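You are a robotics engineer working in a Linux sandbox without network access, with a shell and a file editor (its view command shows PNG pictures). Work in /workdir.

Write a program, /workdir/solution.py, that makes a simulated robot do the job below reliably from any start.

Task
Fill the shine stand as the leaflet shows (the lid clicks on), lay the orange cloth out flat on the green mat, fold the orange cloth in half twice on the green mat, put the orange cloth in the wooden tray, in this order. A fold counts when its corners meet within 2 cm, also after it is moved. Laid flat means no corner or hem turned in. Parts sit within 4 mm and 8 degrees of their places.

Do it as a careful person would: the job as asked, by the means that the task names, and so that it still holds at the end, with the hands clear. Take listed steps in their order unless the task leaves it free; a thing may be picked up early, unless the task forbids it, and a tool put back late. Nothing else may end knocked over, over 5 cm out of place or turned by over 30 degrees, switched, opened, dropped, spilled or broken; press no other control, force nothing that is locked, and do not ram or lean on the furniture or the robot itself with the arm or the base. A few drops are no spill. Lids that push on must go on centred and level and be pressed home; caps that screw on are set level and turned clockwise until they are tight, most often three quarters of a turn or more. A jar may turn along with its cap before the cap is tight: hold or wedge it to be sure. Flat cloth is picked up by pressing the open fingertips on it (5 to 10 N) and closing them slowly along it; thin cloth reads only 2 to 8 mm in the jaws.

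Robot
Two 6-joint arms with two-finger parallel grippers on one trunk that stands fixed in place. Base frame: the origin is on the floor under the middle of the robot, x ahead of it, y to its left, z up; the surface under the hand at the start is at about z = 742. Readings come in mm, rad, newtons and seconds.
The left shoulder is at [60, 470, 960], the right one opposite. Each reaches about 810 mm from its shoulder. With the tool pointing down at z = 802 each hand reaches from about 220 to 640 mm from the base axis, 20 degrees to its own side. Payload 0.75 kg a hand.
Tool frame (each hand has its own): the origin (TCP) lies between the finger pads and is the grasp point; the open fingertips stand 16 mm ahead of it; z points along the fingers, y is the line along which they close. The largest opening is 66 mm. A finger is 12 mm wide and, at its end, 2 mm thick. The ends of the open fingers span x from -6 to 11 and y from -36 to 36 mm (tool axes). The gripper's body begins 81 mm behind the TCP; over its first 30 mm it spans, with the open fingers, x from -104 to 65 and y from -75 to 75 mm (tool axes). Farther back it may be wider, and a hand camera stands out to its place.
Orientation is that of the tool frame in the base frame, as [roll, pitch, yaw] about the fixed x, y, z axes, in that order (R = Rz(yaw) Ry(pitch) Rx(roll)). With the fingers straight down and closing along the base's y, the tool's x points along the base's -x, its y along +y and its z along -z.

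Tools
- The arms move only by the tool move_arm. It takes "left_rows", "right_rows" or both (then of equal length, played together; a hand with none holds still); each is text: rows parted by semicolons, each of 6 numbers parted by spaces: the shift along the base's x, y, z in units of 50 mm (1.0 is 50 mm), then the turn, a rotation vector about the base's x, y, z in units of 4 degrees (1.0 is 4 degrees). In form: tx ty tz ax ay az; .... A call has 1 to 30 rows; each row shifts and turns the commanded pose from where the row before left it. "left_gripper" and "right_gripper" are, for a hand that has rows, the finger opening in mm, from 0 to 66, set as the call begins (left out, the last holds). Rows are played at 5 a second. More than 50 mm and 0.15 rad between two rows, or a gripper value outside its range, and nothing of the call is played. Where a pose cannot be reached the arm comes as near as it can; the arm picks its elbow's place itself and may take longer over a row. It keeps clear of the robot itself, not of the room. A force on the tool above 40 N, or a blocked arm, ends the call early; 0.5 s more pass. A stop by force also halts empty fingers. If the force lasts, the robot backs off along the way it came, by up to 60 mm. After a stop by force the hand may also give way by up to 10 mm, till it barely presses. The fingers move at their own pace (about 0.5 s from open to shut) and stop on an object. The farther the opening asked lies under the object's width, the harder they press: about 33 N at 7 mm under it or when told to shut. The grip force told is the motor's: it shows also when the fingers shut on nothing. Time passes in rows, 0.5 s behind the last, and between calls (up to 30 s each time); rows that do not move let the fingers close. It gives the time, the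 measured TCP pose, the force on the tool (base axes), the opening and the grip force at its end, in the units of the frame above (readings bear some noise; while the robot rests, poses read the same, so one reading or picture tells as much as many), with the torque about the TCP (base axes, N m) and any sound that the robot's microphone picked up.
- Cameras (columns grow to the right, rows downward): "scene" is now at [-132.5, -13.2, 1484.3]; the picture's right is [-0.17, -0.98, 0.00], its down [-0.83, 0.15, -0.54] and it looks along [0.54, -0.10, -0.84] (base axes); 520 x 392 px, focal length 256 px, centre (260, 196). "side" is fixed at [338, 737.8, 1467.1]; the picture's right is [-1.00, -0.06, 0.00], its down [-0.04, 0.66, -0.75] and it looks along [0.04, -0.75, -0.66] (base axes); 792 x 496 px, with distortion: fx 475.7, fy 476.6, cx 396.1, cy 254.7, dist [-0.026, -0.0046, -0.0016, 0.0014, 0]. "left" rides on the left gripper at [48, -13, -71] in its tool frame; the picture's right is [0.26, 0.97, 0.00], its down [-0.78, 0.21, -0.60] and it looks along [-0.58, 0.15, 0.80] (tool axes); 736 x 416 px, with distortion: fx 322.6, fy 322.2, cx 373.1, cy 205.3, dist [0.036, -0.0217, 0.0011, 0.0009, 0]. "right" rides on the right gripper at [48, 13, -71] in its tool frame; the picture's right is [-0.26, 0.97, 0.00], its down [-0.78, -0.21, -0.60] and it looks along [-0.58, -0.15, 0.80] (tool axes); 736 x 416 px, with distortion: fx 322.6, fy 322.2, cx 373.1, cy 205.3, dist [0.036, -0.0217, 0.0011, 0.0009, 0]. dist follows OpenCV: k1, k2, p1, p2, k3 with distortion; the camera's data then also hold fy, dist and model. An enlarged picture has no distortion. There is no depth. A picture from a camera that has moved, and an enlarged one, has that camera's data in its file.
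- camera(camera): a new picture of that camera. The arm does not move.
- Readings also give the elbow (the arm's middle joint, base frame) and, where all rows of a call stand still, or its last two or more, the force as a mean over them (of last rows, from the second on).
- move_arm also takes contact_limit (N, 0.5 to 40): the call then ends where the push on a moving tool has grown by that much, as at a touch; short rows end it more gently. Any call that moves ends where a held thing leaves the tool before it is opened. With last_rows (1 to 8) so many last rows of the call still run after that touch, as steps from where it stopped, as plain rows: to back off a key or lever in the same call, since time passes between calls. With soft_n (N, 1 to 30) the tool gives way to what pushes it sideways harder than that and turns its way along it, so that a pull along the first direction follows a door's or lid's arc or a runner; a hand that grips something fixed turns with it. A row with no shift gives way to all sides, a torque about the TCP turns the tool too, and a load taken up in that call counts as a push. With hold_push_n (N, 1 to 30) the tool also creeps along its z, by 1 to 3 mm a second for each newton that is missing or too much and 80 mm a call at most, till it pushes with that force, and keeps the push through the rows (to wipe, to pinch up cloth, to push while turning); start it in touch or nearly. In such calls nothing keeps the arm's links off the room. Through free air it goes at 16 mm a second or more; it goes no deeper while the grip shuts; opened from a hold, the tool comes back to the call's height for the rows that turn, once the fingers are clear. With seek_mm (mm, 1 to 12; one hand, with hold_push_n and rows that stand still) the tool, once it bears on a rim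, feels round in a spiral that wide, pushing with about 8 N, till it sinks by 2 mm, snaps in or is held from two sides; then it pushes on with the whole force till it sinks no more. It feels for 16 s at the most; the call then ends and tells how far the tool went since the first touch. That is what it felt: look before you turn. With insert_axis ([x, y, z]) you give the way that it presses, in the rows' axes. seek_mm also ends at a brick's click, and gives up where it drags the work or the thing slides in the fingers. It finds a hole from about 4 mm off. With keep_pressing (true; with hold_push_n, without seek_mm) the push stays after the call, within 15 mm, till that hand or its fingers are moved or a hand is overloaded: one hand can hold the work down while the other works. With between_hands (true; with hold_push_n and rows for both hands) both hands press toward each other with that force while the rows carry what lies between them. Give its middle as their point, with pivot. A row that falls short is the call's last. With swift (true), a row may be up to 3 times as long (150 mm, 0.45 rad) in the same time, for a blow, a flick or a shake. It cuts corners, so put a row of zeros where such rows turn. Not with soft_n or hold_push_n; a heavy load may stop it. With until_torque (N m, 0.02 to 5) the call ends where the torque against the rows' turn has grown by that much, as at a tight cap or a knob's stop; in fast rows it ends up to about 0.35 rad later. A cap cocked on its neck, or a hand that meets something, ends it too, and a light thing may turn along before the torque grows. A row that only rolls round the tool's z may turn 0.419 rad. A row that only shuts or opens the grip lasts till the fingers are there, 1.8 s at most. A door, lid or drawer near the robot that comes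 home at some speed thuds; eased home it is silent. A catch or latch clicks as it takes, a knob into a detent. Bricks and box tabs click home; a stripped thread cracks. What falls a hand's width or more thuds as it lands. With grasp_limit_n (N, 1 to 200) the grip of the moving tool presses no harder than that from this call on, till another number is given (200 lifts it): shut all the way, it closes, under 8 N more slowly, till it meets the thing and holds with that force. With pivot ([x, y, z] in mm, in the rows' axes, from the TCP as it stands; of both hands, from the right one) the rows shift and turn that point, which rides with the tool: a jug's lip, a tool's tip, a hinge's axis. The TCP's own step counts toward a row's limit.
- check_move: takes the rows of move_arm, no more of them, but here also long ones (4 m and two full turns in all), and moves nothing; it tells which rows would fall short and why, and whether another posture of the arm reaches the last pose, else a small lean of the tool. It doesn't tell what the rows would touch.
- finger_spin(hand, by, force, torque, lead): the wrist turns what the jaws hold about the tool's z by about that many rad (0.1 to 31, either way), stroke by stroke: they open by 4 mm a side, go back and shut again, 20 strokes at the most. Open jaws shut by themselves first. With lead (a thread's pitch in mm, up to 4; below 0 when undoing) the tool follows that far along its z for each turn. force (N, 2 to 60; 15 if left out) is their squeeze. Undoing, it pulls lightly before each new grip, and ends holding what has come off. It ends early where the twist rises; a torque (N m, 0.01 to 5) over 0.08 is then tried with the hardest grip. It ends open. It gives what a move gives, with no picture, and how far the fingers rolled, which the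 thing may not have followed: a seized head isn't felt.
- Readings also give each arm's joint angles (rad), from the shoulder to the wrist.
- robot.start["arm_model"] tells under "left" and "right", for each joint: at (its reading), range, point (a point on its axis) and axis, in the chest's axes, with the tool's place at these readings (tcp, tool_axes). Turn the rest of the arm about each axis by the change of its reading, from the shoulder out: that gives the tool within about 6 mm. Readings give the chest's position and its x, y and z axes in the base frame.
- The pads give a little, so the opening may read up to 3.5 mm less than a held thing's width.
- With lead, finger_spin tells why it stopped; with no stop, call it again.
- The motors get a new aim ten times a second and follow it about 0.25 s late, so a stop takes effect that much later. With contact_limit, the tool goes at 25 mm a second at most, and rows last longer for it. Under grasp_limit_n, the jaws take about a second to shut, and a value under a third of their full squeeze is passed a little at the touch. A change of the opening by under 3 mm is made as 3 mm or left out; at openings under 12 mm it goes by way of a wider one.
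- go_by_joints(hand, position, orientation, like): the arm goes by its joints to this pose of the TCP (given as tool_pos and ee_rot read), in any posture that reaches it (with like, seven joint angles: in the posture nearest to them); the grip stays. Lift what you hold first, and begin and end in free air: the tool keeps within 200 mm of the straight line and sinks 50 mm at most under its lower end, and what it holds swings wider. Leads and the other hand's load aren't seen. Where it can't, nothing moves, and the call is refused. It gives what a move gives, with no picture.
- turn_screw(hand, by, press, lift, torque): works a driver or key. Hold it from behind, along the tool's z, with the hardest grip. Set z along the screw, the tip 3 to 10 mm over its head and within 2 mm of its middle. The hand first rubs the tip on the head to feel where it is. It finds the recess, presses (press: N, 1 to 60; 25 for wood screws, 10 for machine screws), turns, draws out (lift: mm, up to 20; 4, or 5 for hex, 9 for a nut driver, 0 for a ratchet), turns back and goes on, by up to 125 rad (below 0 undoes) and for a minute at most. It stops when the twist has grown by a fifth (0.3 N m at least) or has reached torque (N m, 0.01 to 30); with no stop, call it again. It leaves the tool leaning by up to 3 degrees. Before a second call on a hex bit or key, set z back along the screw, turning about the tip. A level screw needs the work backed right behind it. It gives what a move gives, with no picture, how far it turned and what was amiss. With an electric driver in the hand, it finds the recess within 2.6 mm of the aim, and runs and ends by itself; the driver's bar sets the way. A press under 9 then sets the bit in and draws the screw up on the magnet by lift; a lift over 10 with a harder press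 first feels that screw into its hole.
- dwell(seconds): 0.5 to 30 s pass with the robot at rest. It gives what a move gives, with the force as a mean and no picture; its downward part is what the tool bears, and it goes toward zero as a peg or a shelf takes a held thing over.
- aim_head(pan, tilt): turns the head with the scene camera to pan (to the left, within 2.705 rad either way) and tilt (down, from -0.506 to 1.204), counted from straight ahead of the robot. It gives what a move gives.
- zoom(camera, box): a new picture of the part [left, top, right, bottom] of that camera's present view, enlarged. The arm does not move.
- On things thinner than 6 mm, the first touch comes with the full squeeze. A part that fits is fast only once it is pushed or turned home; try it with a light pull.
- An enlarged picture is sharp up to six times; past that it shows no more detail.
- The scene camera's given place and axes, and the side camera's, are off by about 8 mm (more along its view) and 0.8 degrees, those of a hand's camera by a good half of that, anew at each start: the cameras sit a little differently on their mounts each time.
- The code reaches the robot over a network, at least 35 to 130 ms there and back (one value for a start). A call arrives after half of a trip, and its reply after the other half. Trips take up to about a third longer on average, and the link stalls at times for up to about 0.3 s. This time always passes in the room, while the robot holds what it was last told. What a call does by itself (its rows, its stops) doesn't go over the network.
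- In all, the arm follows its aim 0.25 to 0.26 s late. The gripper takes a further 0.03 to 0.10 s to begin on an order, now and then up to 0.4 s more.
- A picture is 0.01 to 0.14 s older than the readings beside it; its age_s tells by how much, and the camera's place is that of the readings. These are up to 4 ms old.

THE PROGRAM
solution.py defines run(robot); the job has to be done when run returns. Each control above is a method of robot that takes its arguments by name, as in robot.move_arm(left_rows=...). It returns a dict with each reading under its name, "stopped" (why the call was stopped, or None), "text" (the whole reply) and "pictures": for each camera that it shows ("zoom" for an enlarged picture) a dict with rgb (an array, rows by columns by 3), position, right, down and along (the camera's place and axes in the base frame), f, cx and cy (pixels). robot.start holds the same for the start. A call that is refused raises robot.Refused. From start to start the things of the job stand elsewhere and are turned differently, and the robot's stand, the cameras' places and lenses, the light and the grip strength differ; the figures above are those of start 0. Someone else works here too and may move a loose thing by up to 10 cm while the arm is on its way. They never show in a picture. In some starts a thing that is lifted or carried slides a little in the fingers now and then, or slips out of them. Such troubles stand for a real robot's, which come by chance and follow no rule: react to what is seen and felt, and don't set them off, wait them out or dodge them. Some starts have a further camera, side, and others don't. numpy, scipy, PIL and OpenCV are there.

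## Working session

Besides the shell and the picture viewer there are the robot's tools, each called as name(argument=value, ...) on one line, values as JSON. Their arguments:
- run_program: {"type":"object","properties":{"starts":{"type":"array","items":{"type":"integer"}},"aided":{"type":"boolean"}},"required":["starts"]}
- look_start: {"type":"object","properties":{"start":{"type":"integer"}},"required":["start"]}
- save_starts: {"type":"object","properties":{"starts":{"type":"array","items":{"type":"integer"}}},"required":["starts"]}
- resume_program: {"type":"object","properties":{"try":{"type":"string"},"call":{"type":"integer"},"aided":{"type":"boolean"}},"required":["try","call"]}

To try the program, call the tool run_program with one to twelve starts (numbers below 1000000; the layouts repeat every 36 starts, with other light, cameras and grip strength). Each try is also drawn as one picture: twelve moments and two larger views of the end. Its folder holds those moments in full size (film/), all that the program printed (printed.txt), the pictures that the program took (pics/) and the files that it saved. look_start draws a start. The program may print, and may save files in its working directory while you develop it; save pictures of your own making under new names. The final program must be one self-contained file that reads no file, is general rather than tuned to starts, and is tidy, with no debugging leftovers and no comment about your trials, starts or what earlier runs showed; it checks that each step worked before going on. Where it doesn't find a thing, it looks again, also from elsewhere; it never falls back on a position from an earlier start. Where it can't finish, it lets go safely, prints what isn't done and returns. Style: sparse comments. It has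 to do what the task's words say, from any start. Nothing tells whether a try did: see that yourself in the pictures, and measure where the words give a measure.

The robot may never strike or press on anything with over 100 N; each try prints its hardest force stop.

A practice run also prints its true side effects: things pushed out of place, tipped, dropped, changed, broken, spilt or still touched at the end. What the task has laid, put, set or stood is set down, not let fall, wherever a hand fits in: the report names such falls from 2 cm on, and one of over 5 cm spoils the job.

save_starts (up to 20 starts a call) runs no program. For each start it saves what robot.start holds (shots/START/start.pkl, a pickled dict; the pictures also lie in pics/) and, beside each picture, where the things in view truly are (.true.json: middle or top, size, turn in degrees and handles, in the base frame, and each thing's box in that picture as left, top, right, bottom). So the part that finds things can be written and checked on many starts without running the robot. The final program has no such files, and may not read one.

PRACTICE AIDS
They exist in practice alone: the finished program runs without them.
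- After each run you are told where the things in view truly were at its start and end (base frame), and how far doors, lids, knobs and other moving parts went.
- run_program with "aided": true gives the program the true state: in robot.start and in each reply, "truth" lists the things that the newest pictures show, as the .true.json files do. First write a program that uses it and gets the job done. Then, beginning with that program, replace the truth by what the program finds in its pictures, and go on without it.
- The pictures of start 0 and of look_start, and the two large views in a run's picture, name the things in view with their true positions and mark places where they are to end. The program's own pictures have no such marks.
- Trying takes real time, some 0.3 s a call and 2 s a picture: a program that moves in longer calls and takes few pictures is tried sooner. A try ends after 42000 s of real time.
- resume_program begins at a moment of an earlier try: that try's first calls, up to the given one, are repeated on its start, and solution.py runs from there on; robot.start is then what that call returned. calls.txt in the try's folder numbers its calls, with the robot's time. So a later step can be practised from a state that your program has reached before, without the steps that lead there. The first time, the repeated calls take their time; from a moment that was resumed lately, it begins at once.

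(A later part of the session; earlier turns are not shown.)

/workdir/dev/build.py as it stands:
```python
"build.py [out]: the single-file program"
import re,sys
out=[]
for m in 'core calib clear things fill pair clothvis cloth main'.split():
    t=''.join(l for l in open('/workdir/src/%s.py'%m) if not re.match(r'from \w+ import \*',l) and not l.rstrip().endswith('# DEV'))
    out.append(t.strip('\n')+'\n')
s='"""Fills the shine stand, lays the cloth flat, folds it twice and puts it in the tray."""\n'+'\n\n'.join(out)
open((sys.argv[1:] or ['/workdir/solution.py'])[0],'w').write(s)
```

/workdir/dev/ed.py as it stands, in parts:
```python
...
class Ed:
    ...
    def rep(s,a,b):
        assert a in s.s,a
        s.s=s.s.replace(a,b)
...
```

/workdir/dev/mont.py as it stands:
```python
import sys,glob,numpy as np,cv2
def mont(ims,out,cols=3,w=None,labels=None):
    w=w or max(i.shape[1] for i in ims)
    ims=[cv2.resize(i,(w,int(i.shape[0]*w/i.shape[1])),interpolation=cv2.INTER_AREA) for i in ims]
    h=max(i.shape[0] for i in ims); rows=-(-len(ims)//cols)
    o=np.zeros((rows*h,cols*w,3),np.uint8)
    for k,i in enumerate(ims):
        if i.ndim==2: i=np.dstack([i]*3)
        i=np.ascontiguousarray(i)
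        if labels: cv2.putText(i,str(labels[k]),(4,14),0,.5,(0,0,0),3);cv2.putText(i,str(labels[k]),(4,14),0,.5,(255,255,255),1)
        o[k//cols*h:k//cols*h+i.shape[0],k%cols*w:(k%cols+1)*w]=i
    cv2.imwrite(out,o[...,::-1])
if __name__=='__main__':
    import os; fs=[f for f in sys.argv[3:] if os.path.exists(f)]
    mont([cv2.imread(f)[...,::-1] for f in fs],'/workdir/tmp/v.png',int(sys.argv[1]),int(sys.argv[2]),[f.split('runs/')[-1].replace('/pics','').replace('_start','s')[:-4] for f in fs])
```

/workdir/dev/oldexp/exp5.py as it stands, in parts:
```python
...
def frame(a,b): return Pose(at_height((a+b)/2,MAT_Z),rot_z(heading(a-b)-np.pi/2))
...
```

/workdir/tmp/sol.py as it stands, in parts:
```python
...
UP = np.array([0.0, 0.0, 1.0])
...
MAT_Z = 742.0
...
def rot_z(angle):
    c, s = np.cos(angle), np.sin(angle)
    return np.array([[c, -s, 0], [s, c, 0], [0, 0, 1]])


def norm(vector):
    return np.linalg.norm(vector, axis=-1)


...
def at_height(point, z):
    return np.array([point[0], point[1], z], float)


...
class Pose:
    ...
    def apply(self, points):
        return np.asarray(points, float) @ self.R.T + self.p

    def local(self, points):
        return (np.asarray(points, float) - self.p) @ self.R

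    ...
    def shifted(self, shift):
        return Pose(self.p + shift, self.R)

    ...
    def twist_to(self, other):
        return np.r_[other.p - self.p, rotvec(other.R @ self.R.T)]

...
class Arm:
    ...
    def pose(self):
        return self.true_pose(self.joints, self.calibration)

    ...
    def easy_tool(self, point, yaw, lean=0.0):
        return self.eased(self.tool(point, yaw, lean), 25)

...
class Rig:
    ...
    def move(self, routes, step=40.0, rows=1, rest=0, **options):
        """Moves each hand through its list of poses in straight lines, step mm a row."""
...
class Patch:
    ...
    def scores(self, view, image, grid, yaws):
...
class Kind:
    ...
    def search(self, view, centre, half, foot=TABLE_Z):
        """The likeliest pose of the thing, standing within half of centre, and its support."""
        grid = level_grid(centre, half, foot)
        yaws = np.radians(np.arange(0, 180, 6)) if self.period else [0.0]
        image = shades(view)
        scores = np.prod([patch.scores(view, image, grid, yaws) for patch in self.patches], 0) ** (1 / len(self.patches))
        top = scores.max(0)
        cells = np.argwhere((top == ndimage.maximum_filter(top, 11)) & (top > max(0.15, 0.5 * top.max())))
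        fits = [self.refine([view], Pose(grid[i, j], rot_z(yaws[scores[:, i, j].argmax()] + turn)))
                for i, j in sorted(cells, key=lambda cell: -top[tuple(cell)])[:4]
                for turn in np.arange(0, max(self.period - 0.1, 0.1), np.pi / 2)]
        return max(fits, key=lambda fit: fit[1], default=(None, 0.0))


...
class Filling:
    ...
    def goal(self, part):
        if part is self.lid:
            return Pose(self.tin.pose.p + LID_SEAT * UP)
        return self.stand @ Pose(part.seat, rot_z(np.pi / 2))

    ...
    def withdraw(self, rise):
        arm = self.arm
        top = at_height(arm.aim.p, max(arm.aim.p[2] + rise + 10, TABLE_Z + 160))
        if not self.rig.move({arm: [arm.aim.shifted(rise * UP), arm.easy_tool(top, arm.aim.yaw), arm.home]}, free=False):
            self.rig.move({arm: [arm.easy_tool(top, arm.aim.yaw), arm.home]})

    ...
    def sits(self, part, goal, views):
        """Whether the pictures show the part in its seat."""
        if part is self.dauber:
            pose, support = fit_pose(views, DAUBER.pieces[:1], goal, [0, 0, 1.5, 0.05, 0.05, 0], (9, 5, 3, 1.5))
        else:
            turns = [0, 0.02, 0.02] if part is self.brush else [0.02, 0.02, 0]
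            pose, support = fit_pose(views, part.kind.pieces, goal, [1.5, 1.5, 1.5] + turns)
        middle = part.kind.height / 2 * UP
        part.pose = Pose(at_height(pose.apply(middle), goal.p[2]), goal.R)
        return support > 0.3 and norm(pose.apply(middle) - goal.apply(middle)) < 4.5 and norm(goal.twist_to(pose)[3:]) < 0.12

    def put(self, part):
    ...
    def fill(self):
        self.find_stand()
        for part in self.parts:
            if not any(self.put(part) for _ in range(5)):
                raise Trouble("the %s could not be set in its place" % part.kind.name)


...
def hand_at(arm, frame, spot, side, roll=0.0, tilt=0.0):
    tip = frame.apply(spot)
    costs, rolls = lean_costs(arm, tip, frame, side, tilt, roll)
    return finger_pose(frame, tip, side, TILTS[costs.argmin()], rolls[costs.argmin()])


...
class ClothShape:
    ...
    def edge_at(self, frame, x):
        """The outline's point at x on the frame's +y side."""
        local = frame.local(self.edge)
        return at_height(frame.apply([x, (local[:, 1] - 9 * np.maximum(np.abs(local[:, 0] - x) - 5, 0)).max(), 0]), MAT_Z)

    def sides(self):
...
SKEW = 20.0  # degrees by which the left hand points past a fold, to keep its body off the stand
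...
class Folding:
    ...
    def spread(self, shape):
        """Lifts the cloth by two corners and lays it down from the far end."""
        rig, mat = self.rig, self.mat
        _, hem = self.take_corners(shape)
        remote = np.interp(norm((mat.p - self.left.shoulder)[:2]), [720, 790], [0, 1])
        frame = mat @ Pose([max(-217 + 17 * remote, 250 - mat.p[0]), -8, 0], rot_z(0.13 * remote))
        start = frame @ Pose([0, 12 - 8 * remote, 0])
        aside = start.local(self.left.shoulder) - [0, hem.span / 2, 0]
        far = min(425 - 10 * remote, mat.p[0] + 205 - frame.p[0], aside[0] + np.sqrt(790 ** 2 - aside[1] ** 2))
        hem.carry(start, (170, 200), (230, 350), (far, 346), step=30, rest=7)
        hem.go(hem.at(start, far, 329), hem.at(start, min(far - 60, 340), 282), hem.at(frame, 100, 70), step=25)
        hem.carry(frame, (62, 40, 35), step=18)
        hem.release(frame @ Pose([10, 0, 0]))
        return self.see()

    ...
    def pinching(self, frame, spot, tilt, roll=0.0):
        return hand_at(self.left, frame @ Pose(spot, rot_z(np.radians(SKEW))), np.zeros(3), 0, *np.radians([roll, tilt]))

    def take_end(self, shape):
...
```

```bash
cd /workdir; PYTHONPATH=dev python3 - <<'EOF'
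from ed import Ed
with Ed('src/things.py') as e:
    e.rep("""        scores = np.prod([patch.scores(view, image, grid, yaws) for patch in self.patches], 0) ** (1 / len(self.patches))
""","""        scores = np.prod([patch.scores(view, image, grid, yaws) for patch in self.patches], 0)
        scores **= 1 / len(self.patches)
""")
with Ed('src/fill.py') as e:
    e.rep("""        if not self.rig.move({arm: [arm.aim.shifted(rise * UP), arm.easy_tool(top, arm.aim.yaw), arm.home]}, free=False):
""","""        way = [arm.aim.shifted(rise * UP), arm.easy_tool(top, arm.aim.yaw), arm.home]
        if not self.rig.move({arm: way}, free=False):
""")
    e.rep("""        return support > 0.3 and norm(pose.apply(middle) - goal.apply(middle)) < 4.5 and norm(goal.twist_to(pose)[3:]) < 0.12
""","""        return (support > 0.3 and norm(pose.apply(middle) - goal.apply(middle)) < 4.5
                and norm(goal.twist_to(pose)[3:]) < 0.12)
""")
with Ed('src/clothvis.py') as e:
    e.rep("""        return at_height(frame.apply([x, (local[:, 1] - 9 * np.maximum(np.abs(local[:, 0] - x) - 5, 0)).max(), 0]), MAT_Z)
""","""        y = (local[:, 1] - 9 * np.maximum(np.abs(local[:, 0] - x) - 5, 0)).max()
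        return at_height(frame.apply([x, y, 0]), MAT_Z)
""")
with Ed('src/cloth.py') as e:
    e.rep("""        return hand_at(self.left, frame @ Pose(spot, rot_z(np.radians(SKEW))), np.zeros(3), 0, *np.radians([roll, tilt]))
""","""        skew, roll, tilt = np.radians([SKEW, roll, tilt])
        return hand_at(self.left, frame @ Pose(spot, rot_z(skew)), np.zeros(3), 0, roll, tilt)
""")
    e.rep("""        rig, mat = self.rig, self.mat
        _, hem""","""        mat = self.mat
        _, hem""")
EOF
python3 dev/build.py tmp/sol.py; python3 dev/lint.py tmp/sol.py; cp dev/full.py solution.py
```

```text
undefined set() lines 1989
```

run_program(starts=[72,73,77,78,79,80,81,84,85,86,87,88], aided=true)

```text
start 72: the program ran to its end; ended at 444 s after 311 calls; force stops 0; side effects: none; picture: runs/080_start72/film.png
truly, at the start (base frame, mm): small wax tin middle [300.0, 303.0, 754.0], turned -103.0 degrees; white lotion bottle middle [324.0, 372.0, 775.0], turned -62.0 degrees; red shine brush middle [318.0, 179.0, 755.0], turned 57.0 degrees; dauber middle [405.0, 330.0, 797.0], turned -90.0 degrees; blue tin lid middle [480.0, 353.0, 745.0], turned -23.0 degrees; orange cloth middle [514.0, -100.0, 753.0], its own corners [[633.0, -42.0, 745.0], [636.0, -200.0, 743.0], [414.0, -211.0, 743.0], [396.0, 55.0, 743.0]], 52% lying open; green mat top [495.0, -100.0, 742.0], turned -90.0 degrees; wooden tray top [465.0, -450.0, 745.0], turned -90.0 degrees; steel shank middle [355.0, 450.0, 762.0], turned 0.0 degrees; cork filler middle [460.0, 450.0, 762.0], turned 0.0 degrees
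truly, at the end (base frame, mm): white lotion bottle middle [495.0, 180.0, 783.0], turned -76.0 degrees; red shine brush middle [556.0, 251.0, 763.0], turned 90.0 degrees; dauber middle [556.0, 159.0, 801.0], turned -104.0 degrees; blue tin lid middle [495.0, 276.0, 774.0], turned -97.0 degrees; orange cloth middle [462.0, -444.0, 750.0], its own corners [[555.0, -379.0, 757.0], [547.0, -378.0, 746.0], [554.0, -381.0, 746.0], [544.0, -381.0, 753.0]], 26% lying open; green mat top [495.0, -100.0, 742.0], turned -90.0 degrees; wooden tray top [465.0, -450.0, 745.0], turned -90.0 degrees; steel shank middle [355.0, 450.0, 762.0], turned 0.0 degrees; pale heel lift middle [355.0, 541.0, 763.0], turned -90.0 degrees; cork filler middle [460.0, 450.0, 762.0], turned 0.0 degrees; dark heel lift middle [355.0, 636.0, 763.0], turned -90.0 degrees; dark heel lift middle [460.0, 541.0, 763.0], turned -90.0 degrees; wooden tray middle [465.0, -450.0, 753.0], turned -90.0 degrees; pale heel lift middle [460.0, 636.0, 763.0], turned -90.0 degrees; steel toe plate middle [566.0, 538.0, 761.0], turned -90.0 degrees; ribbed top piece middle [565.0, 636.0, 763.0], turned -90.0 degrees
The job is done.

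start 73: the program ran to its end; ended at 704 s after 476 calls; force stops 0; side effects: none; picture: runs/080_start73/film.png
truly, at the start (base frame, mm): small wax tin middle [241.0, 160.0, 754.0], turned 138.0 degrees; white lotion bottle middle [260.0, 334.0, 775.0], turned 57.0 degrees; red shine brush middle [347.0, 161.0, 756.0], turned 128.0 degrees; dauber middle [355.0, 330.0, 797.0], turned -90.0 degrees; blue tin lid middle [252.0, 263.0, 745.0], turned 96.0 degrees; orange cloth middle [457.0, -59.0, 753.0], its own corners [[545.0, 43.0, 744.0], [607.0, -102.0, 743.0], [417.0, -199.0, 743.0], [280.0, 29.0, 743.0]], 52% lying open; green mat top [445.0, -100.0, 742.0], turned -90.0 degrees; wooden tray top [415.0, -450.0, 745.0], turned -90.0 degrees; cork filler middle [410.0, 450.0, 762.0], turned 0.0 degrees; steel shank middle [305.0, 450.0, 762.0], turned 0.0 degrees; dark heel lift middle [410.0, 541.0, 763.0], turned -90.0 degrees; pale heel lift middle [305.0, 541.0, 763.0], turned -90.0 degrees; steel toe plate middle [516.0, 538.0, 761.0], turned -90.0 degrees; pale heel lift middle [410.0, 636.0, 763.0], turned -90.0 degrees; dark heel lift middle [305.0, 636.0, 763.0], turned -90.0 degrees
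truly, at the end (base frame, mm): small wax tin middle [445.0, 275.0, 762.0], turned 123.0 degrees; white lotion bottle middle [445.0, 180.0, 783.0], turned 57.0 degrees; red shine brush middle [505.0, 250.0, 763.0], turned 90.0 degrees; dauber middle [505.0, 157.0, 801.0], turned -94.0 degrees; blue tin lid middle [445.0, 275.0, 774.0], turned 112.0 degrees; orange cloth middle [437.0, -107.0, 743.0], its own corners [[616.0, 50.0, 754.0], [606.0, -236.0, 744.0], [261.0, -254.0, 743.0], [265.0, 41.0, 743.0]], 100% lying open; green mat top [445.0, -100.0, 742.0], turned -90.0 degrees; wooden tray top [415.0, -450.0, 745.0], turned -90.0 degrees; steel shank middle [305.0, 450.0, 762.0], turned 0.0 degrees; pale heel lift middle [305.0, 541.0, 763.0], turned -90.0 degrees; cork filler middle [410.0, 450.0, 762.0], turned 0.0 degrees; dark heel lift middle [410.0, 541.0, 763.0], turned -90.0 degrees; wooden tray middle [415.0, -450.0, 753.0], turned -90.0 degrees; dark heel lift middle [305.0, 636.0, 763.0], turned -90.0 degrees; pale heel lift middle [410.0, 636.0, 763.0], turned -90.0 degrees; steel toe plate middle [516.0, 538.0, 761.0], turned -90.0 degrees
Laying the cloth out again: the cloth does not lie flat
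Laying the cloth out again: the cloth does not lie flat
Laying the cloth out again: the cloth does not lie flat
Laying the cloth out again: the cloth does not lie flat
Laying the cloth out again: the cloth does not lie flat
Stopped: the cloth could not be folded neatly. Not done: lay the cloth flat and fold it twice; put the cloth in the tray.

start 77: the program ran to its end; ended at 457 s after 318 calls; force stops 0; side effects: none; picture: runs/080_start77/film.png
truly, at the start (base frame, mm): small wax tin middle [346.0, 110.0, 754.0], turned 154.0 degrees; white lotion bottle middle [350.0, 237.0, 775.0], turned -147.0 degrees; red shine brush middle [446.0, 107.0, 756.0], turned 115.0 degrees; dauber middle [455.0, 280.0, 797.0], turned -90.0 degrees; blue tin lid middle [590.0, 302.0, 745.0], turned -35.0 degrees; orange cloth middle [527.0, -128.0, 753.0], its own corners [[588.0, -11.0, 744.0], [685.0, -136.0, 743.0], [512.0, -275.0, 743.0], [336.0, -83.0, 743.0]], 51% lying open; green mat top [545.0, -150.0, 742.0], turned -90.0 degrees; wooden tray top [515.0, -500.0, 745.0], turned -90.0 degrees; steel shank middle [405.0, 400.0, 762.0], turned 0.0 degrees; cork filler middle [510.0, 400.0, 762.0], turned 0.0 degrees; pale heel lift middle [405.0, 491.0, 763.0], turned -90.0 degrees
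truly, at the end (base frame, mm): small wax tin middle [545.0, 225.0, 762.0], turned -174.0 degrees; white lotion bottle middle [545.0, 131.0, 783.0], turned -132.0 degrees; red shine brush middle [607.0, 199.0, 763.0], turned 90.0 degrees; dauber middle [606.0, 109.0, 801.0], turned -92.0 degrees; blue tin lid middle [545.0, 225.0, 774.0], turned 10.0 degrees; orange cloth middle [509.0, -492.0, 750.0], its own corners [[602.0, -422.0, 753.0], [590.0, -425.0, 746.0], [598.0, -427.0, 746.0], [591.0, -426.0, 751.0]], 25% lying open; green mat top [545.0, -150.0, 742.0], turned -90.0 degrees; wooden tray top [515.0, -500.0, 745.0], turned -90.0 degrees; pale heel lift middle [405.0, 491.0, 763.0], turned -90.0 degrees; steel shank middle [405.0, 400.0, 762.0], turned 0.0 degrees; dark heel lift middle [405.0, 586.0, 763.0], turned -90.0 degrees; dark heel lift middle [510.0, 491.0, 763.0], turned -90.0 degrees; cork filler middle [510.0, 400.0, 762.0], turned 0.0 degrees; pale heel lift middle [510.0, 586.0, 763.0], turned -90.0 degrees; wooden tray middle [515.0, -500.0, 753.0], turned -90.0 degrees; steel toe plate middle [616.0, 488.0, 761.0], turned -90.0 degrees
The job is done.

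start 78: the program ran to its end; ended at 455 s after 311 calls; force stops 0; side effects: none; picture: runs/080_start78/film.png
truly, at the start (base frame, mm): small wax tin middle [318.0, 138.0, 756.0], turned -92.0 degrees; white lotion bottle middle [314.0, 367.0, 775.0], turned -25.0 degrees; red shine brush middle [323.0, 255.0, 755.0], turned 140.0 degrees; dauber middle [405.0, 330.0, 797.0], turned -90.0 degrees; blue tin lid middle [543.0, 363.0, 745.0], turned -177.0 degrees; orange cloth middle [486.0, -140.0, 753.0], its own corners [[595.0, -63.0, 744.0], [622.0, -219.0, 743.0], [403.0, -266.0, 743.0], [335.0, -11.0, 743.0]], 52% lying open; green mat top [495.0, -100.0, 742.0], turned -90.0 degrees; wooden tray top [465.0, -450.0, 745.0], turned -90.0 degrees; steel shank middle [355.0, 450.0, 762.0], turned 0.0 degrees; cork filler middle [460.0, 450.0, 762.0], turned 0.0 degrees; pale heel lift middle [355.0, 541.0, 763.0], turned -90.0 degrees; dark heel lift middle [460.0, 541.0, 763.0], turned -90.0 degrees
truly, at the end (base frame, mm): small wax tin middle [495.0, 276.0, 762.0], turned -81.0 degrees; white lotion bottle middle [495.0, 180.0, 783.0], turned -40.0 degrees; red shine brush middle [555.0, 251.0, 763.0], turned 90.0 degrees; dauber middle [556.0, 159.0, 801.0], turned -106.0 degrees; blue tin lid middle [495.0, 276.0, 774.0], turned -148.0 degrees; orange cloth middle [462.0, -449.0, 751.0], its own corners [[554.0, -380.0, 752.0], [539.0, -377.0, 746.0], [547.0, -379.0, 747.0], [544.0, -380.0, 750.0]], 26% lying open; green mat top [495.0, -100.0, 742.0], turned -90.0 degrees; wooden tray top [465.0, -450.0, 745.0], turned -90.0 degrees; steel shank middle [355.0, 450.0, 762.0], turned 0.0 degrees; pale heel lift middle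 [355.0, 541.0, 763.0], turned -90.0 degrees; cork filler middle [460.0, 450.0, 762.0], turned 0.0 degrees; dark heel lift middle [355.0, 636.0, 763.0], turned -90.0 degrees; dark heel lift middle [460.0, 541.0, 763.0], turned -90.0 degrees; wooden tray middle [465.0, -450.0, 753.0], turned -90.0 degrees; pale heel lift middle [460.0, 636.0, 763.0], turned -90.0 degrees; steel toe plate middle [566.0, 538.0, 761.0], turned -90.0 degrees
The job is done.

start 79: the program ran to its end; ended at 231 s after 169 calls; force stops 0; side effects: none; picture: runs/080_start79/film.png
truly, at the start (base frame, mm): small wax tin middle [250.0, 124.0, 754.0], turned -81.0 degrees; white lotion bottle middle [274.0, 306.0, 775.0], turned 52.0 degrees; red shine brush middle [348.0, 124.0, 755.0], turned 99.0 degrees; dauber middle [355.0, 280.0, 797.0], turned -90.0 degrees; blue tin lid middle [246.0, 223.0, 745.0], turned 100.0 degrees; orange cloth middle [448.0, -110.0, 753.0], its own corners [[516.0, 4.0, 744.0], [603.0, -128.0, 743.0], [424.0, -259.0, 743.0], [261.0, -54.0, 743.0]], 51% lying open; green mat top [445.0, -150.0, 742.0], turned -90.0 degrees; wooden tray top [415.0, -500.0, 745.0], turned -90.0 degrees; wooden tray middle [415.0, -500.0, 753.0], turned -90.0 degrees; steel shank middle [305.0, 400.0, 762.0], turned 0.0 degrees
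truly, at the end (base frame, mm): small wax tin middle [445.0, 226.0, 762.0], turned -115.0 degrees; white lotion bottle middle [445.0, 131.0, 783.0], turned 36.0 degrees; red shine brush middle [505.0, 201.0, 763.0], turned 90.0 degrees; dauber middle [505.0, 109.0, 801.0], turned -106.0 degrees; blue tin lid middle [445.0, 226.0, 774.0], turned 86.0 degrees; orange cloth middle [448.0, -110.0, 753.0], its own corners [[516.0, 4.0, 744.0], [603.0, -128.0, 743.0], [424.0, -259.0, 743.0], [261.0, -54.0, 743.0]], 51% lying open; green mat top [445.0, -150.0, 742.0], turned -90.0 degrees; wooden tray top [415.0, -500.0, 745.0], turned -90.0 degrees; pale heel lift middle [305.0, 491.0, 763.0], turned -90.0 degrees; steel shank middle [305.0, 400.0, 762.0], turned 0.0 degrees; dark heel lift middle [305.0, 586.0, 763.0], turned -90.0 degrees; dark heel lift middle [410.0, 491.0, 763.0], turned -90.0 degrees; cork filler middle [410.0, 400.0, 762.0], turned 0.0 degrees; wooden tray middle [415.0, -500.0, 753.0], turned -90.0 degrees; pale heel lift middle [410.0, 586.0, 763.0], turned -90.0 degrees; steel toe plate middle [516.0, 488.0, 761.0], turned -90.0 degrees
Stopped: the dauber was not found. Not done: fill the shine stand; lay the cloth flat and fold it twice; put the cloth in the tray.

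start 80: the program ran to its end; ended at 455 s after 313 calls; force stops 0; side effects: none; picture: runs/080_start80/film.png
truly, at the start (base frame, mm): small wax tin middle [295.0, 96.0, 754.0], turned 152.0 degrees; white lotion bottle middle [288.0, 283.0, 775.0], turned -95.0 degrees; red shine brush middle [386.0, 135.0, 755.0], turned 112.0 degrees; dauber middle [405.0, 230.0, 797.0], turned -90.0 degrees; blue tin lid middle [295.0, 210.0, 745.0], turned -87.0 degrees; orange cloth middle [543.0, -167.0, 753.0], its own corners [[643.0, -81.0, 744.0], [688.0, -232.0, 743.0], [471.0, -297.0, 743.0], [381.0, -54.0, 743.0]], 52% lying open; green mat top [495.0, -200.0, 742.0], turned -90.0 degrees; wooden tray top [465.0, -550.0, 745.0], turned -90.0 degrees; steel shank middle [355.0, 350.0, 762.0], turned 0.0 degrees; cork filler middle [460.0, 350.0, 762.0], turned 0.0 degrees
truly, at the end (base frame, mm): small wax tin middle [495.0, 176.0, 762.0], turned -177.0 degrees; white lotion bottle middle [495.0, 81.0, 783.0], turned -123.0 degrees; red shine brush middle [556.0, 150.0, 763.0], turned 90.0 degrees; dauber middle [555.0, 60.0, 801.0], turned -106.0 degrees; blue tin lid middle [495.0, 176.0, 774.0], turned -177.0 degrees; orange cloth middle [461.0, -542.0, 750.0], its own corners [[550.0, -468.0, 754.0], [544.0, -472.0, 746.0], [548.0, -474.0, 746.0], [536.0, -472.0, 751.0]], 25% lying open; green mat top [495.0, -200.0, 742.0], turned -90.0 degrees; wooden tray top [465.0, -550.0, 745.0], turned -90.0 degrees; pale heel lift middle [355.0, 441.0, 763.0], turned -90.0 degrees; dark heel lift middle [355.0, 536.0, 763.0], turned -90.0 degrees; steel shank middle [355.0, 350.0, 762.0], turned 0.0 degrees; dark heel lift middle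 [460.0, 441.0, 763.0], turned -90.0 degrees; pale heel lift middle [460.0, 536.0, 763.0], turned -90.0 degrees; cork filler middle [460.0, 350.0, 762.0], turned 0.0 degrees; wooden tray middle [465.0, -550.0, 753.0], turned -90.0 degrees; steel toe plate middle [566.0, 438.0, 761.0], turned -90.0 degrees
The job is done.

start 81: the program ran to its end; ended at 466 s after 319 calls; force stops 0; side effects: none; picture: runs/080_start81/film.png
truly, at the start (base frame, mm): small wax tin middle [344.0, 170.0, 754.0], turned -172.0 degrees; white lotion bottle middle [506.0, 380.0, 775.0], turned -176.0 degrees; red shine brush middle [409.0, 196.0, 755.0], turned -93.0 degrees; dauber middle [405.0, 330.0, 797.0], turned -90.0 degrees; blue tin lid middle [342.0, 270.0, 745.0], turned 82.0 degrees; orange cloth middle [488.0, -37.0, 753.0], its own corners [[560.0, 77.0, 744.0], [645.0, -59.0, 743.0], [465.0, -181.0, 743.0], [301.0, 25.0, 743.0]], 52% lying open; green mat top [495.0, -100.0, 742.0], turned -90.0 degrees; wooden tray top [465.0, -450.0, 745.0], turned -90.0 degrees; steel shank middle [355.0, 450.0, 762.0], turned 0.0 degrees; cork filler middle [460.0, 450.0, 762.0], turned 0.0 degrees
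truly, at the end (base frame, mm): small wax tin middle [495.0, 274.0, 762.0], turned -172.0 degrees; white lotion bottle middle [495.0, 181.0, 783.0], turned 170.0 degrees; red shine brush middle [556.0, 250.0, 763.0], turned -90.0 degrees; dauber middle [556.0, 159.0, 801.0], turned -105.0 degrees; blue tin lid middle [495.0, 274.0, 774.0], turned 67.0 degrees; orange cloth middle [463.0, -446.0, 750.0], its own corners [[557.0, -380.0, 754.0], [547.0, -379.0, 746.0], [555.0, -382.0, 746.0], [545.0, -382.0, 751.0]], 26% lying open; green mat top [495.0, -100.0, 742.0], turned -90.0 degrees; wooden tray top [465.0, -450.0, 745.0], turned -90.0 degrees; steel shank middle [355.0, 450.0, 762.0], turned 0.0 degrees; pale heel lift middle [355.0, 541.0, 763.0], turned -90.0 degrees; cork filler middle [460.0, 450.0, 762.0], turned 0.0 degrees; dark heel lift middle [355.0, 636.0, 763.0], turned -90.0 degrees; dark heel lift middle [460.0, 541.0, 763.0], turned -90.0 degrees; wooden tray middle [465.0, -450.0, 753.0], turned -90.0 degrees; pale heel lift middle [460.0, 636.0, 763.0], turned -90.0 degrees; steel toe plate middle [566.0, 538.0, 761.0], turned -90.0 degrees
The job is done.

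start 84: the program ran to its end; ended at 503 s after 343 calls; force stops 0; side effects: none; picture: runs/080_start84/film.png
truly, at the start (base frame, mm): small wax tin middle [349.0, 92.0, 754.0], turned -71.0 degrees; white lotion bottle middle [372.0, 274.0, 775.0], turned 178.0 degrees; red shine brush middle [445.0, 120.0, 755.0], turned -109.0 degrees; dauber middle [455.0, 230.0, 797.0], turned -90.0 degrees; blue tin lid middle [451.0, 293.0, 745.0], turned 69.0 degrees; orange cloth middle [505.0, -187.0, 753.0], its own corners [[593.0, -87.0, 744.0], [657.0, -232.0, 743.0], [455.0, -328.0, 743.0], [330.0, -96.0, 743.0]], 52% lying open; green mat top [545.0, -200.0, 742.0], turned -90.0 degrees; wooden tray top [515.0, -550.0, 745.0], turned -90.0 degrees; steel shank middle [405.0, 350.0, 762.0], turned 0.0 degrees; cork filler middle [510.0, 350.0, 762.0], turned 0.0 degrees; pale heel lift middle [405.0, 441.0, 763.0], turned -90.0 degrees; dark heel lift middle [510.0, 441.0, 763.0], turned -90.0 degrees
truly, at the end (base frame, mm): small wax tin middle [546.0, 176.0, 762.0], turned -52.0 degrees; white lotion bottle middle [545.0, 81.0, 783.0], turned 125.0 degrees; red shine brush middle [605.0, 150.0, 763.0], turned 90.0 degrees; dauber middle [606.0, 59.0, 801.0], turned -76.0 degrees; blue tin lid middle [546.0, 176.0, 774.0], turned 145.0 degrees; orange cloth middle [509.0, -538.0, 750.0], its own corners [[595.0, -465.0, 752.0], [573.0, -464.0, 746.0], [597.0, -466.0, 746.0], [597.0, -467.0, 751.0]], 26% lying open; green mat top [545.0, -200.0, 742.0], turned -90.0 degrees; wooden tray top [515.0, -550.0, 745.0], turned -90.0 degrees; pale heel lift middle [405.0, 441.0, 763.0], turned -90.0 degrees; dark heel lift middle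 [405.0, 536.0, 763.0], turned -90.0 degrees; steel shank middle [405.0, 350.0, 762.0], turned 0.0 degrees; dark heel lift middle [510.0, 441.0, 763.0], turned -90.0 degrees; pale heel lift middle [510.0, 536.0, 763.0], turned -90.0 degrees; cork filler middle [510.0, 350.0, 762.0], turned 0.0 degrees; wooden tray middle [515.0, -550.0, 753.0], turned -90.0 degrees; steel toe plate middle [616.0, 438.0, 761.0], turned -90.0 degrees
The job is done.

start 85: the program ran to its end; ended at 542 s after 343 calls; force stops 0; side effects: none; picture: runs/080_start85/film.png
truly, at the start (base frame, mm): small wax tin middle [331.0, 129.0, 754.0], turned -23.0 degrees; white lotion bottle middle [351.0, 288.0, 775.0], turned -96.0 degrees; red shine brush middle [439.0, 118.0, 755.0], turned 20.0 degrees; dauber middle [455.0, 280.0, 797.0], turned -90.0 degrees; blue tin lid middle [340.0, 217.0, 745.0], turned -145.0 degrees; orange cloth middle [578.0, -201.0, 753.0], its own corners [[678.0, -114.0, 744.0], [723.0, -265.0, 743.0], [512.0, -332.0, 743.0], [418.0, -89.0, 743.0]], 52% lying open; green mat top [545.0, -150.0, 742.0], turned -90.0 degrees; wooden tray top [515.0, -500.0, 745.0], turned -90.0 degrees; steel shank middle [405.0, 400.0, 762.0], turned 0.0 degrees; cork filler middle [510.0, 400.0, 762.0], turned 0.0 degrees; wooden tray middle [515.0, -500.0, 753.0], turned -90.0 degrees
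truly, at the end (base frame, mm): small wax tin middle [546.0, 226.0, 762.0], turned -7.0 degrees; white lotion bottle middle [545.0, 130.0, 783.0], turned -97.0 degrees; red shine brush middle [607.0, 199.0, 763.0], turned -90.0 degrees; dauber middle [606.0, 109.0, 801.0], turned -91.0 degrees; blue tin lid middle [546.0, 226.0, 774.0], turned 143.0 degrees; orange cloth middle [508.0, -495.0, 751.0], its own corners [[598.0, -423.0, 754.0], [584.0, -423.0, 746.0], [593.0, -425.0, 746.0], [586.0, -423.0, 751.0]], 26% lying open; green mat top [545.0, -150.0, 742.0], turned -90.0 degrees; wooden tray top [515.0, -500.0, 745.0], turned -90.0 degrees; pale heel lift middle [405.0, 491.0, 763.0], turned -90.0 degrees; steel shank middle [405.0, 400.0, 762.0], turned 0.0 degrees; dark heel lift middle [405.0, 586.0, 763.0], turned -90.0 degrees; dark heel lift middle [510.0, 491.0, 763.0], turned -90.0 degrees; cork filler middle [510.0, 400.0, 762.0], turned 0.0 degrees; wooden tray middle [515.0, -500.0, 753.0], turned -90.0 degrees; pale heel lift middle [510.0, 586.0, 763.0], turned -90.0 degrees; steel toe plate middle [616.0, 488.0, 761.0], turned -90.0 degrees
Trying again: the pinch missed
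The job is done.

start 86: the program ran to its end; ended at 445 s after 309 calls; force stops 0; side effects: none; picture: runs/080_start86/film.png
truly, at the start (base frame, mm): small wax tin middle [255.0, 252.0, 754.0], turned 127.0 degrees; white lotion bottle middle [319.0, 380.0, 775.0], turned 158.0 degrees; red shine brush middle [340.0, 201.0, 755.0], turned -108.0 degrees; dauber middle [355.0, 330.0, 797.0], turned -90.0 degrees; blue tin lid middle [245.0, 359.0, 745.0], turned -142.0 degrees; orange cloth middle [498.0, -142.0, 753.0], its own corners [[602.0, -55.0, 744.0], [644.0, -208.0, 743.0], [432.0, -278.0, 743.0], [331.0, -29.0, 743.0]], 53% lying open; green mat top [445.0, -100.0, 742.0], turned -90.0 degrees; wooden tray top [415.0, -450.0, 745.0], turned -90.0 degrees; cork filler middle [410.0, 450.0, 762.0], turned 0.0 degrees; steel shank middle [305.0, 450.0, 762.0], turned 0.0 degrees; dark heel lift middle [410.0, 541.0, 763.0], turned -90.0 degrees; pale heel lift middle [305.0, 541.0, 763.0], turned -90.0 degrees; leaflet middle [779.0, 100.0, 873.0], turned -90.0 degrees; steel toe plate middle [516.0, 538.0, 761.0], turned -90.0 degrees
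truly, at the end (base frame, mm): small wax tin middle [445.0, 274.0, 762.0], turned 132.0 degrees; white lotion bottle middle [445.0, 180.0, 783.0], turned 174.0 degrees; red shine brush middle [506.0, 250.0, 763.0], turned -90.0 degrees; dauber middle [506.0, 159.0, 801.0], turned -90.0 degrees; blue tin lid middle [445.0, 274.0, 774.0], turned -171.0 degrees; orange cloth middle [412.0, -450.0, 750.0], its own corners [[504.0, -382.0, 753.0], [495.0, -382.0, 746.0], [502.0, -382.0, 747.0], [496.0, -386.0, 751.0]], 25% lying open; green mat top [445.0, -100.0, 742.0], turned -90.0 degrees; wooden tray top [415.0, -450.0, 745.0], turned -90.0 degrees; steel shank middle [305.0, 450.0, 762.0], turned 0.0 degrees; pale heel lift middle [305.0, 541.0, 763.0], turned -90.0 degrees; cork filler middle [410.0, 450.0, 762.0], turned 0.0 degrees; dark heel lift middle [410.0, 541.0, 763.0], turned -90.0 degrees; dark heel lift middle [305.0, 636.0, 763.0], turned -90.0 degrees; wooden tray middle [415.0, -450.0, 753.0], turned -90.0 degrees; pale heel lift middle [410.0, 636.0, 763.0], turned -90.0 degrees; steel toe plate middle [516.0, 538.0, 761.0], turned -90.0 degrees
The job is done.

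start 87: the program ran to its end; ended at 462 s after 317 calls; force stops 0; side effects: none; picture: runs/080_start87/film.png
truly, at the start (base frame, mm): small wax tin middle [305.0, 127.0, 754.0], turned -74.0 degrees; white lotion bottle middle [270.0, 372.0, 775.0], turned -58.0 degrees; red shine brush middle [381.0, 186.0, 755.0], turned 92.0 degrees; dauber middle [405.0, 280.0, 797.0], turned -90.0 degrees; blue tin lid middle [257.0, 281.0, 745.0], turned 35.0 degrees; orange cloth middle [462.0, -176.0, 753.0], its own corners [[552.0, -78.0, 743.0], [613.0, -224.0, 743.0], [409.0, -318.0, 743.0], [289.0, -78.0, 743.0]], 53% lying open; green mat top [495.0, -150.0, 742.0], turned -90.0 degrees; wooden tray top [465.0, -500.0, 745.0], turned -90.0 degrees; steel shank middle [355.0, 400.0, 762.0], turned 0.0 degrees
truly, at the end (base frame, mm): small wax tin middle [495.0, 226.0, 762.0], turned -44.0 degrees; white lotion bottle middle [495.0, 131.0, 783.0], turned -73.0 degrees; red shine brush middle [555.0, 200.0, 763.0], turned 90.0 degrees; dauber middle [556.0, 108.0, 801.0], turned -91.0 degrees; blue tin lid middle [495.0, 226.0, 774.0], turned -23.0 degrees; orange cloth middle [461.0, -500.0, 751.0], its own corners [[554.0, -428.0, 755.0], [542.0, -434.0, 746.0], [549.0, -435.0, 746.0], [543.0, -433.0, 751.0]], 26% lying open; green mat top [495.0, -150.0, 742.0], turned -90.0 degrees; wooden tray top [465.0, -500.0, 745.0], turned -90.0 degrees; pale heel lift middle [355.0, 491.0, 763.0], turned -90.0 degrees; steel shank middle [355.0, 400.0, 762.0], turned 0.0 degrees; dark heel lift middle [355.0, 586.0, 763.0], turned -90.0 degrees; dark heel lift middle [460.0, 491.0, 763.0], turned -90.0 degrees; cork filler middle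 [460.0, 400.0, 762.0], turned 0.0 degrees; wooden tray middle [465.0, -500.0, 753.0], turned -90.0 degrees; pale heel lift middle [460.0, 586.0, 763.0], turned -90.0 degrees; steel toe plate middle [566.0, 488.0, 761.0], turned -90.0 degrees
The job is done.

start 88: the program ran to its end; ended at 509 s after 332 calls; force stops 0; side effects: none; picture: runs/080_start88/film.png
truly, at the start (base frame, mm): small wax tin middle [370.0, 123.0, 754.0], turned -35.0 degrees; white lotion bottle middle [333.0, 210.0, 775.0], turned 98.0 degrees; red shine brush middle [458.0, 164.0, 755.0], turned -83.0 degrees; dauber middle [455.0, 280.0, 797.0], turned -90.0 degrees; blue tin lid middle [340.0, 331.0, 745.0], turned -174.0 degrees; orange cloth middle [585.0, -178.0, 753.0], its own corners [[694.0, -101.0, 744.0], [722.0, -257.0, 743.0], [508.0, -303.0, 743.0], [433.0, -51.0, 743.0]], 52% lying open; green mat top [545.0, -150.0, 742.0], turned -90.0 degrees; wooden tray top [515.0, -500.0, 745.0], turned -90.0 degrees; steel shank middle [405.0, 400.0, 762.0], turned 0.0 degrees; cork filler middle [510.0, 400.0, 762.0], turned 0.0 degrees
truly, at the end (base frame, mm): small wax tin middle [545.0, 226.0, 762.0], turned -36.0 degrees; white lotion bottle middle [545.0, 131.0, 783.0], turned 114.0 degrees; red shine brush middle [607.0, 200.0, 763.0], turned -90.0 degrees; dauber middle [606.0, 108.0, 801.0], turned -95.0 degrees; blue tin lid middle [545.0, 226.0, 774.0], turned -66.0 degrees; orange cloth middle [508.0, -491.0, 750.0], its own corners [[601.0, -420.0, 753.0], [587.0, -422.0, 746.0], [594.0, -423.0, 746.0], [591.0, -422.0, 751.0]], 24% lying open; green mat top [545.0, -150.0, 742.0], turned -90.0 degrees; wooden tray top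 [515.0, -500.0, 745.0], turned -90.0 degrees; pale heel lift middle [405.0, 491.0, 763.0], turned -90.0 degrees; steel shank middle [405.0, 400.0, 762.0], turned 0.0 degrees; dark heel lift middle [405.0, 586.0, 763.0], turned -90.0 degrees; dark heel lift middle [510.0, 491.0, 763.0], turned -90.0 degrees; cork filler middle [510.0, 400.0, 762.0], turned 0.0 degrees; wooden tray middle [515.0, -500.0, 753.0], turned -90.0 degrees; pale heel lift middle [510.0, 586.0, 763.0], turned -90.0 degrees; steel toe plate middle [616.0, 488.0, 761.0], turned -90.0 degrees
The job is done.
```

```bash
cd /workdir; python3 dev/rep.py 080
```

```text
72:  z2 e202  0.99  z2 e208  1.0  F1 9 (0,-4,2|-1,-9,0)  turn 5,0  up 4,4 S140[-9,7,0]  held [25,25] 3,4 2.5  drift [-14,-6] [[17,166],[17,163]]  F2 16 (5,3|-7,5|-1,-3|-5,7)  jaw 3.2  END 14 dy 13,4,8  !DONE  stand 99
73:  z2 e178  0.98  !SAY flatten the cloth does not lie flat  z2 e178  0.99  !SAY flatten the cloth does not lie flat  turn_over 131,-18  z16 e190  1.0  !SAY flatten the cloth does not lie flat  z16 e185  1.0  !SAY flatten the cloth does not lie flat  turn_over -104,-20  z12 e180  1.0  !SAY flatten the cloth does not lie flat  !TROUBLE the cloth could not be folded neatly  stand 99
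77:  z2 e208  0.99  z2 e211  1.0  F1 9 (4,-1,2|-6,-6,0)  turn 1,6  up 1,8 S141[-11,7,0]  held [25,20] 1,7 2.5  drift [-15,-6] [[18,168],[20,165]]  F2 15 (0,-3|-5,8|-2,-3|-5,5)  jaw 3.1  END 14 dy 3,-4,1  !DONE  stand 99
78:  z2 e200  0.98  z2 e205  0.99  F1 9 (0,-2,2|-3,-7,0)  turn 2,0  up 2,2 S139[-12,8,0]  held [24,19] 1,7 2.5  drift [-25,-7] [[7,167],[14,163]]  F2 14 (-2,-4|-5,6|-1,-4|-6,2)  jaw 3.1  END 16 dy 9,1,6  !DONE  stand 99
79:  !TROUBLE the dauber was not found  stand 99
80:  z1 e204  1.0  z1 e207  1.0  F1 8 (6,-3,2|0,-7,1)  turn 5,5  up 4,8 S144[-8,6,0]  held [24,17] 4,8 2.3  drift [-20,-5] [[9,170],[17,166]]  F2 15 (-2,-3|-10,2|-4,-5|-6,8)  jaw 3.2  END 15 dy 4,-4,2  !DONE  stand 99
81:  z3 e204  0.99  z3 e209  1.0  F1 10 (3,-2,2|-2,-10,0)  turn 4,3  up 3,5 S143[-11,5,0]  held [25,19] 3,6 2.4  drift [-18,-7] [[12,168],[15,165]]  F2 15 (1,-2|-6,6|-2,-4|-6,6)  jaw 3.5  END 13 dy 10,1,6  !DONE  stand 99
84:  z4 e206  0.98  z2 e218  1.0  F1 22 (0,-2,3|-21,-4,-2)  turn 1,-3  up 0,-4 S143[-11,2,0]  held [26,7] 2,-7 2.5  held [32,18] 2,-6 2.5  drift [-12,-5] [[10,173],[10,177]]  F2 26 (8,7|3,23|3,-2|1,1)  jaw 3.2  END 25 dy 10,4,5  !DONE  stand 99
85:  !STOPPED 95 stopped in row 13 (left hand): the held thing left the tool  !SAY spread the pinch missed  z2 e199  0.99  z2 e208  1.0  F1 8 (4,-3,2|-6,-4,0)  turn 3,4  up 2,5 S140[-11,7,0]  held [23,17] 1,7 2.1  drift [-22,-6] [[10,168],[13,164]]  F2 15 (-2,-3|-3,8|-1,-3|-3,6)  jaw 3.1  END 16 dy 5,-1,4  !DONE  stand 99
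86:  z3 e189  0.99  z3 e192  0.99  F1 10 (-1,-8,0|-1,-10,0)  turn 8,-3  up 8,-1 S139[-11,7,0]  held [20,17] 7,3 2.5  drift [-23,-6] [[4,171],[9,166]]  F2 18 (-3,-1|-10,4|-3,-3|-12,3)  jaw 3.2  END 11 dy 8,0,6  !DONE  stand 99
87:  z2 e203  0.99  z2 e205  1.0  F1 6 (0,-5,2|-2,-5,0)  turn 5,0  up 5,5 S138[-12,9,0]  held [27,22] 3,6 2.5  drift [-17,-6] [[14,166],[14,163]]  F2 20 (6,-1|-5,5|-1,-4|-2,4)  jaw 3.0  END 16 dy 7,0,5  !DONE  stand 99
88:  z5 e202  0.99  z5 e209  1.0  F1 9 (7,-3,2|-2,-5,0)  turn 3,8  up 2,8 S141[-12,7,0]  held [26,19] 1,7 2.4  drift [-22,-7] [[12,167],[16,163]]  F2 20 (0,-3|-4,6|-1,-3|-3,1)  jaw 3.2  END 16 dy 5,0,2  !DONE  stand 99
```

```bash
cd /workdir; grep -E "is_flat|NOTE|SAY|RESULT" runs/080_start73/log.txt; echo; tail -32 runs/080_start79/log.txt; echo; sed -n '/ALL FILLED/,/NOTE turn/p' runs/080_start84/log.txt; ls runs/080_start73 runs/080_start79 | tr '\n' ' '
```

```text
NOTE flat0 FL,FR,NR,NL [[176,148,2],[157,-132,1],[-176,-157,1],[-178,138,1]] seen 
RESULT flat 0.98 [281,334,295,354]
is_flat [299,342,294,355] [1,2,7,2] [93,89,118,81] 0 1.014
is_flat [301,341,294,359] [1,2,6,1] [89,91,113,78] 0 1.017
SAY flatten the cloth does not lie flat
NOTE flat0 FL,FR,NR,NL [[175,150,2],[156,-132,1],[-177,-156,1],[-178,139,1]] seen 
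RESULT flat 0.99 [283,334,295,353]
is_flat [301,337,298,355] [1,2,9,2] [90,93,120,83] 0 1.019
is_flat [302,341,295,353] [1,2,9,2] [90,90,125,81] 0 1.021
SAY flatten the cloth does not lie flat
NOTE turn_over FL,FR,NR,NL [[-144,207,1],[-131,-77,12],[-13,-100,3],[-13,189,3]] seen 
NOTE flat0 FL,FR,NR,NL [[-180,137,1],[-186,-151,12],[149,-190,11],[164,107,16]] seen 
RESULT flat 1.0 [288,337,297,346]
is_flat [302,352,299,362] [2,10,2,2] [83,116,89,94] 0 1.044
is_flat [303,352,299,361] [2,10,2,2] [84,116,90,93] 0 1.046
SAY flatten the cloth does not lie flat
NOTE flat0 FL,FR,NR,NL [[-177,137,1],[-177,-140,8],[156,-185,10],[167,114,16]] seen 
RESULT flat 1.0 [277,336,299,345]
is_flat [299,350,301,363] [2,8,1,0] [83,112,89,88] 0 1.038
is_flat [298,349,300,364] [2,10,2,2] [82,115,95,89] 0 1.038
SAY flatten the cloth does not lie flat
NOTE turn_over FL,FR,NR,NL [[-29,182,2],[-11,-90,11],[-109,-137,1],[-133,162,1]] seen 
NOTE flat0 FL,FR,NR,NL [[171,150,12],[161,-136,2],[-180,-154,1],[-177,140,1]] seen 
RESULT flat 1.0 [286,341,294,348]
is_flat [296,348,300,361] [1,2,9,2] [87,93,112,80] 0 1.029
is_flat [298,349,300,361] [1,2,9,2] [86,93,114,80] 0 1.03
SAY flatten the cloth does not lie flat

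    brush 0.99    bottle 0.99    dauber 0.71
plan brush [14. 12. 10. 12.  0.]
  near 1.0 [-0.6  1.9  1.3] TRUE 0.9 -2.6 -1.3 t0
  shut 95 l 0.3 -0.2 0.4 F0 0 7 o34.0
  in hand 0.88 [-1.7 -0.2  0.9] [ 0.   0.8 -0.2] TRUE 0.9 -0.6 0.2 t0
  down 5.0 102 l -0.7 0.3 -0.5 F-2 1 2 o34.0
  down 0.5 103 l -0.4 0.1 0.0 F-2 0 4 o34.0
  placed 0.69 [-1.2  2.3  0.5] [ 0.4 -0.   0.1] TRUE -0.7 0.2 0.0 t0
    bottle 0.99    dauber 0.72
plan bottle [17. 12. 12.  0.  0.]
  near 0.97 [-1.3  0.1 -0.5] TRUE 0.9 -0.9 0.5 t0
  shut 116 l 0.3 -0.3 0.7 F0 2 6 o30.0
  in hand 0.94 [ 0.1  0.3 -0.1] [ 0.  -0.4 -0. ] TRUE 0.5 0.0 0.3 t1
  down 5.0 124 l -0.1 0.4 -0.5 F1 -1 2 o30.0
  down 0.1 125 l -0.3 0.1 -0.4 F0 0 2 o30.0
  placed 0.81 [-0.8  0.4 -0. ] [-0.1 -0.2  0. ] TRUE -0.7 0.2 0.0 t0
    dauber 0.72
plan dauber [16. 12. 12.  0.  8.]
  near 0.71 [-0.7  0.1 -0.9] TRUE 0.5 -0.4 0.9 t0
  shut 138 l 1.3 0.6 0.5 F0 -1 5 o22.7
  in hand 0.64 [ 1.1 -0.3 -0.6] [ 0.9 -1.1 -0.1] TRUE 1.2 -0.0 0.1 t1
  down 24.5 146 l -0.0 -0.1 -1.0 F1 -1 2 o22.7
  down 19.1 147 l -0.5 0.0 -1.0 F2 0 1 o22.7
  down -0.5 148 l -0.4 -0.2 1.0 F0 -1 6 o22.7
  placed 0.69 [-1.8  0.3  4.3] [-0.3 -2.  -0. ] TRUE 0.4 0.5 0.0 t1
    dauber 0.0
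    dauber 0.0
    dauber 0.0
    dauber 0.0
    dauber 0.0
    dauber 0.0
TROUBLE the dauber was not found

ALL FILLED
state filled at call 161
still 1421 5
shut 171 l 4.4 2.5 -0.8 F3 -3 10 o2.4 r 0.1 0.6 -0.4 F2 1 10 o2.4
lift 172 l 3.9 0.7 4.9 F0 0 -3 o2.3 r 1.2 0.4 1.1 F0 1 -3 o2.4
NOTE flat0 FL,FR,NR,NL [[131,202,2],[171,-84,2],[-169,-151,1],[-206,139,4]] seen 
RESULT flat 0.98 [289,347,292,343]
state flat0 at call 181
still 1830 11
is_flat [301,353,288,356] [1,3,2,1] [86,89,94,79] 0 1.016
NOTE flat FL,FR,NR,NL [[131,202,2],[172,-84,2],[-176,-152,1],[-218,143,1]] seen 
RESULT flat 1.0 [289,355,298,354]
state flat at call 192
is_flat [301,353,288,356] [1,3,2,1] [86,89,94,79] 0 1.016
still 1808 13
shut 201 l 0.4 -1.1 -0.7 F-1 4 9 o2.3 r -0.3 -1.1 -0.3 F0 1 12 o2.3
lift 202 l -4.0 -2.8 -3.5 F2 -2 -3 o2.2 r -0.3 -0.7 -0.6 F-1 0 -4 o2.3
NOTE lay1 FL,FR,NR,NL [[-54,169,1],[-58,-121,1],[180,-144,148],[182,148,156]] seen [[-54,169],[-58,-120]]
is_folded [296,187,305,176] 0
NOTE fold1 FL,FR,NR,NL [[-212,221,1],[-202,-72,1],[-224,-76,-1],[-213,219,4]] seen 
RESULT f1 xy 22 3d 22 [[0, -2, 3], [-21, -4, -2]]
state fold1 at call 213
still 614 0
NOTE turn FL,FR,NR,NL [[-175,-64,1],[118,-54,1],[122,-74,1],[-174,-67,5]] seen 
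runs/080_start73: calls.txt filled.pkl film film.png flat0.pkl k01 wax tin near.pkl k02 wax tin held.pkl k03 wax tin placed.pkl k04 tin lid near.pkl k05 tin lid held.pkl k06 tin lid placed.pkl k07 brush near.pkl k08 brush held.pkl k09 brush placed.pkl k10 bottle near.pkl k11 bottle held.pkl k12 bottle placed.pkl k13 dauber near.pkl k14 dauber held.pkl k15 dauber held.pkl k16 dauber held.pkl k17 dauber held.pkl k18 dauber held.pkl k19 dauber near.pkl k20 dauber held.pkl k21 dauber placed.pkl k22 flat0.pkl k23 flat0.pkl k24 turn_over.pkl k25 flat0.pkl k26 flat0.pkl k27 turn_over.pkl k28 flat0.pkl log.txt pics printed.txt solution.py turn_over.pkl v_flat0.png v_stand.png v_turn_over.png  runs/080_start79: calls.txt film film.png k01 wax tin near.pkl k02 wax tin held.pkl k03 wax tin placed.pkl k04 tin lid near.pkl k05 tin lid held.pkl k06 tin lid placed.pkl k07 brush near.pkl k08 brush held.pkl k09 brush placed.pkl k10 bottle near.pkl k11 bottle held.pkl k12 bottle placed.pkl k13 dauber near.pkl k14 dauber held.pkl k15 dauber placed.pkl k16 lost.pkl k17 lost.pkl k18 lost.pkl k19 lost.pkl k20 lost.pkl k21 lost.pkl log.txt pics printed.txt solution.py 
```

```bash
cd /workdir; python3 dev/mont.py 2 700 runs/080_start73/v_flat0.png runs/080_start84/v_flat.png runs/080_start84/v_lay1.png runs/080_start84/v_fold1.png
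```

```text
(no output)
```

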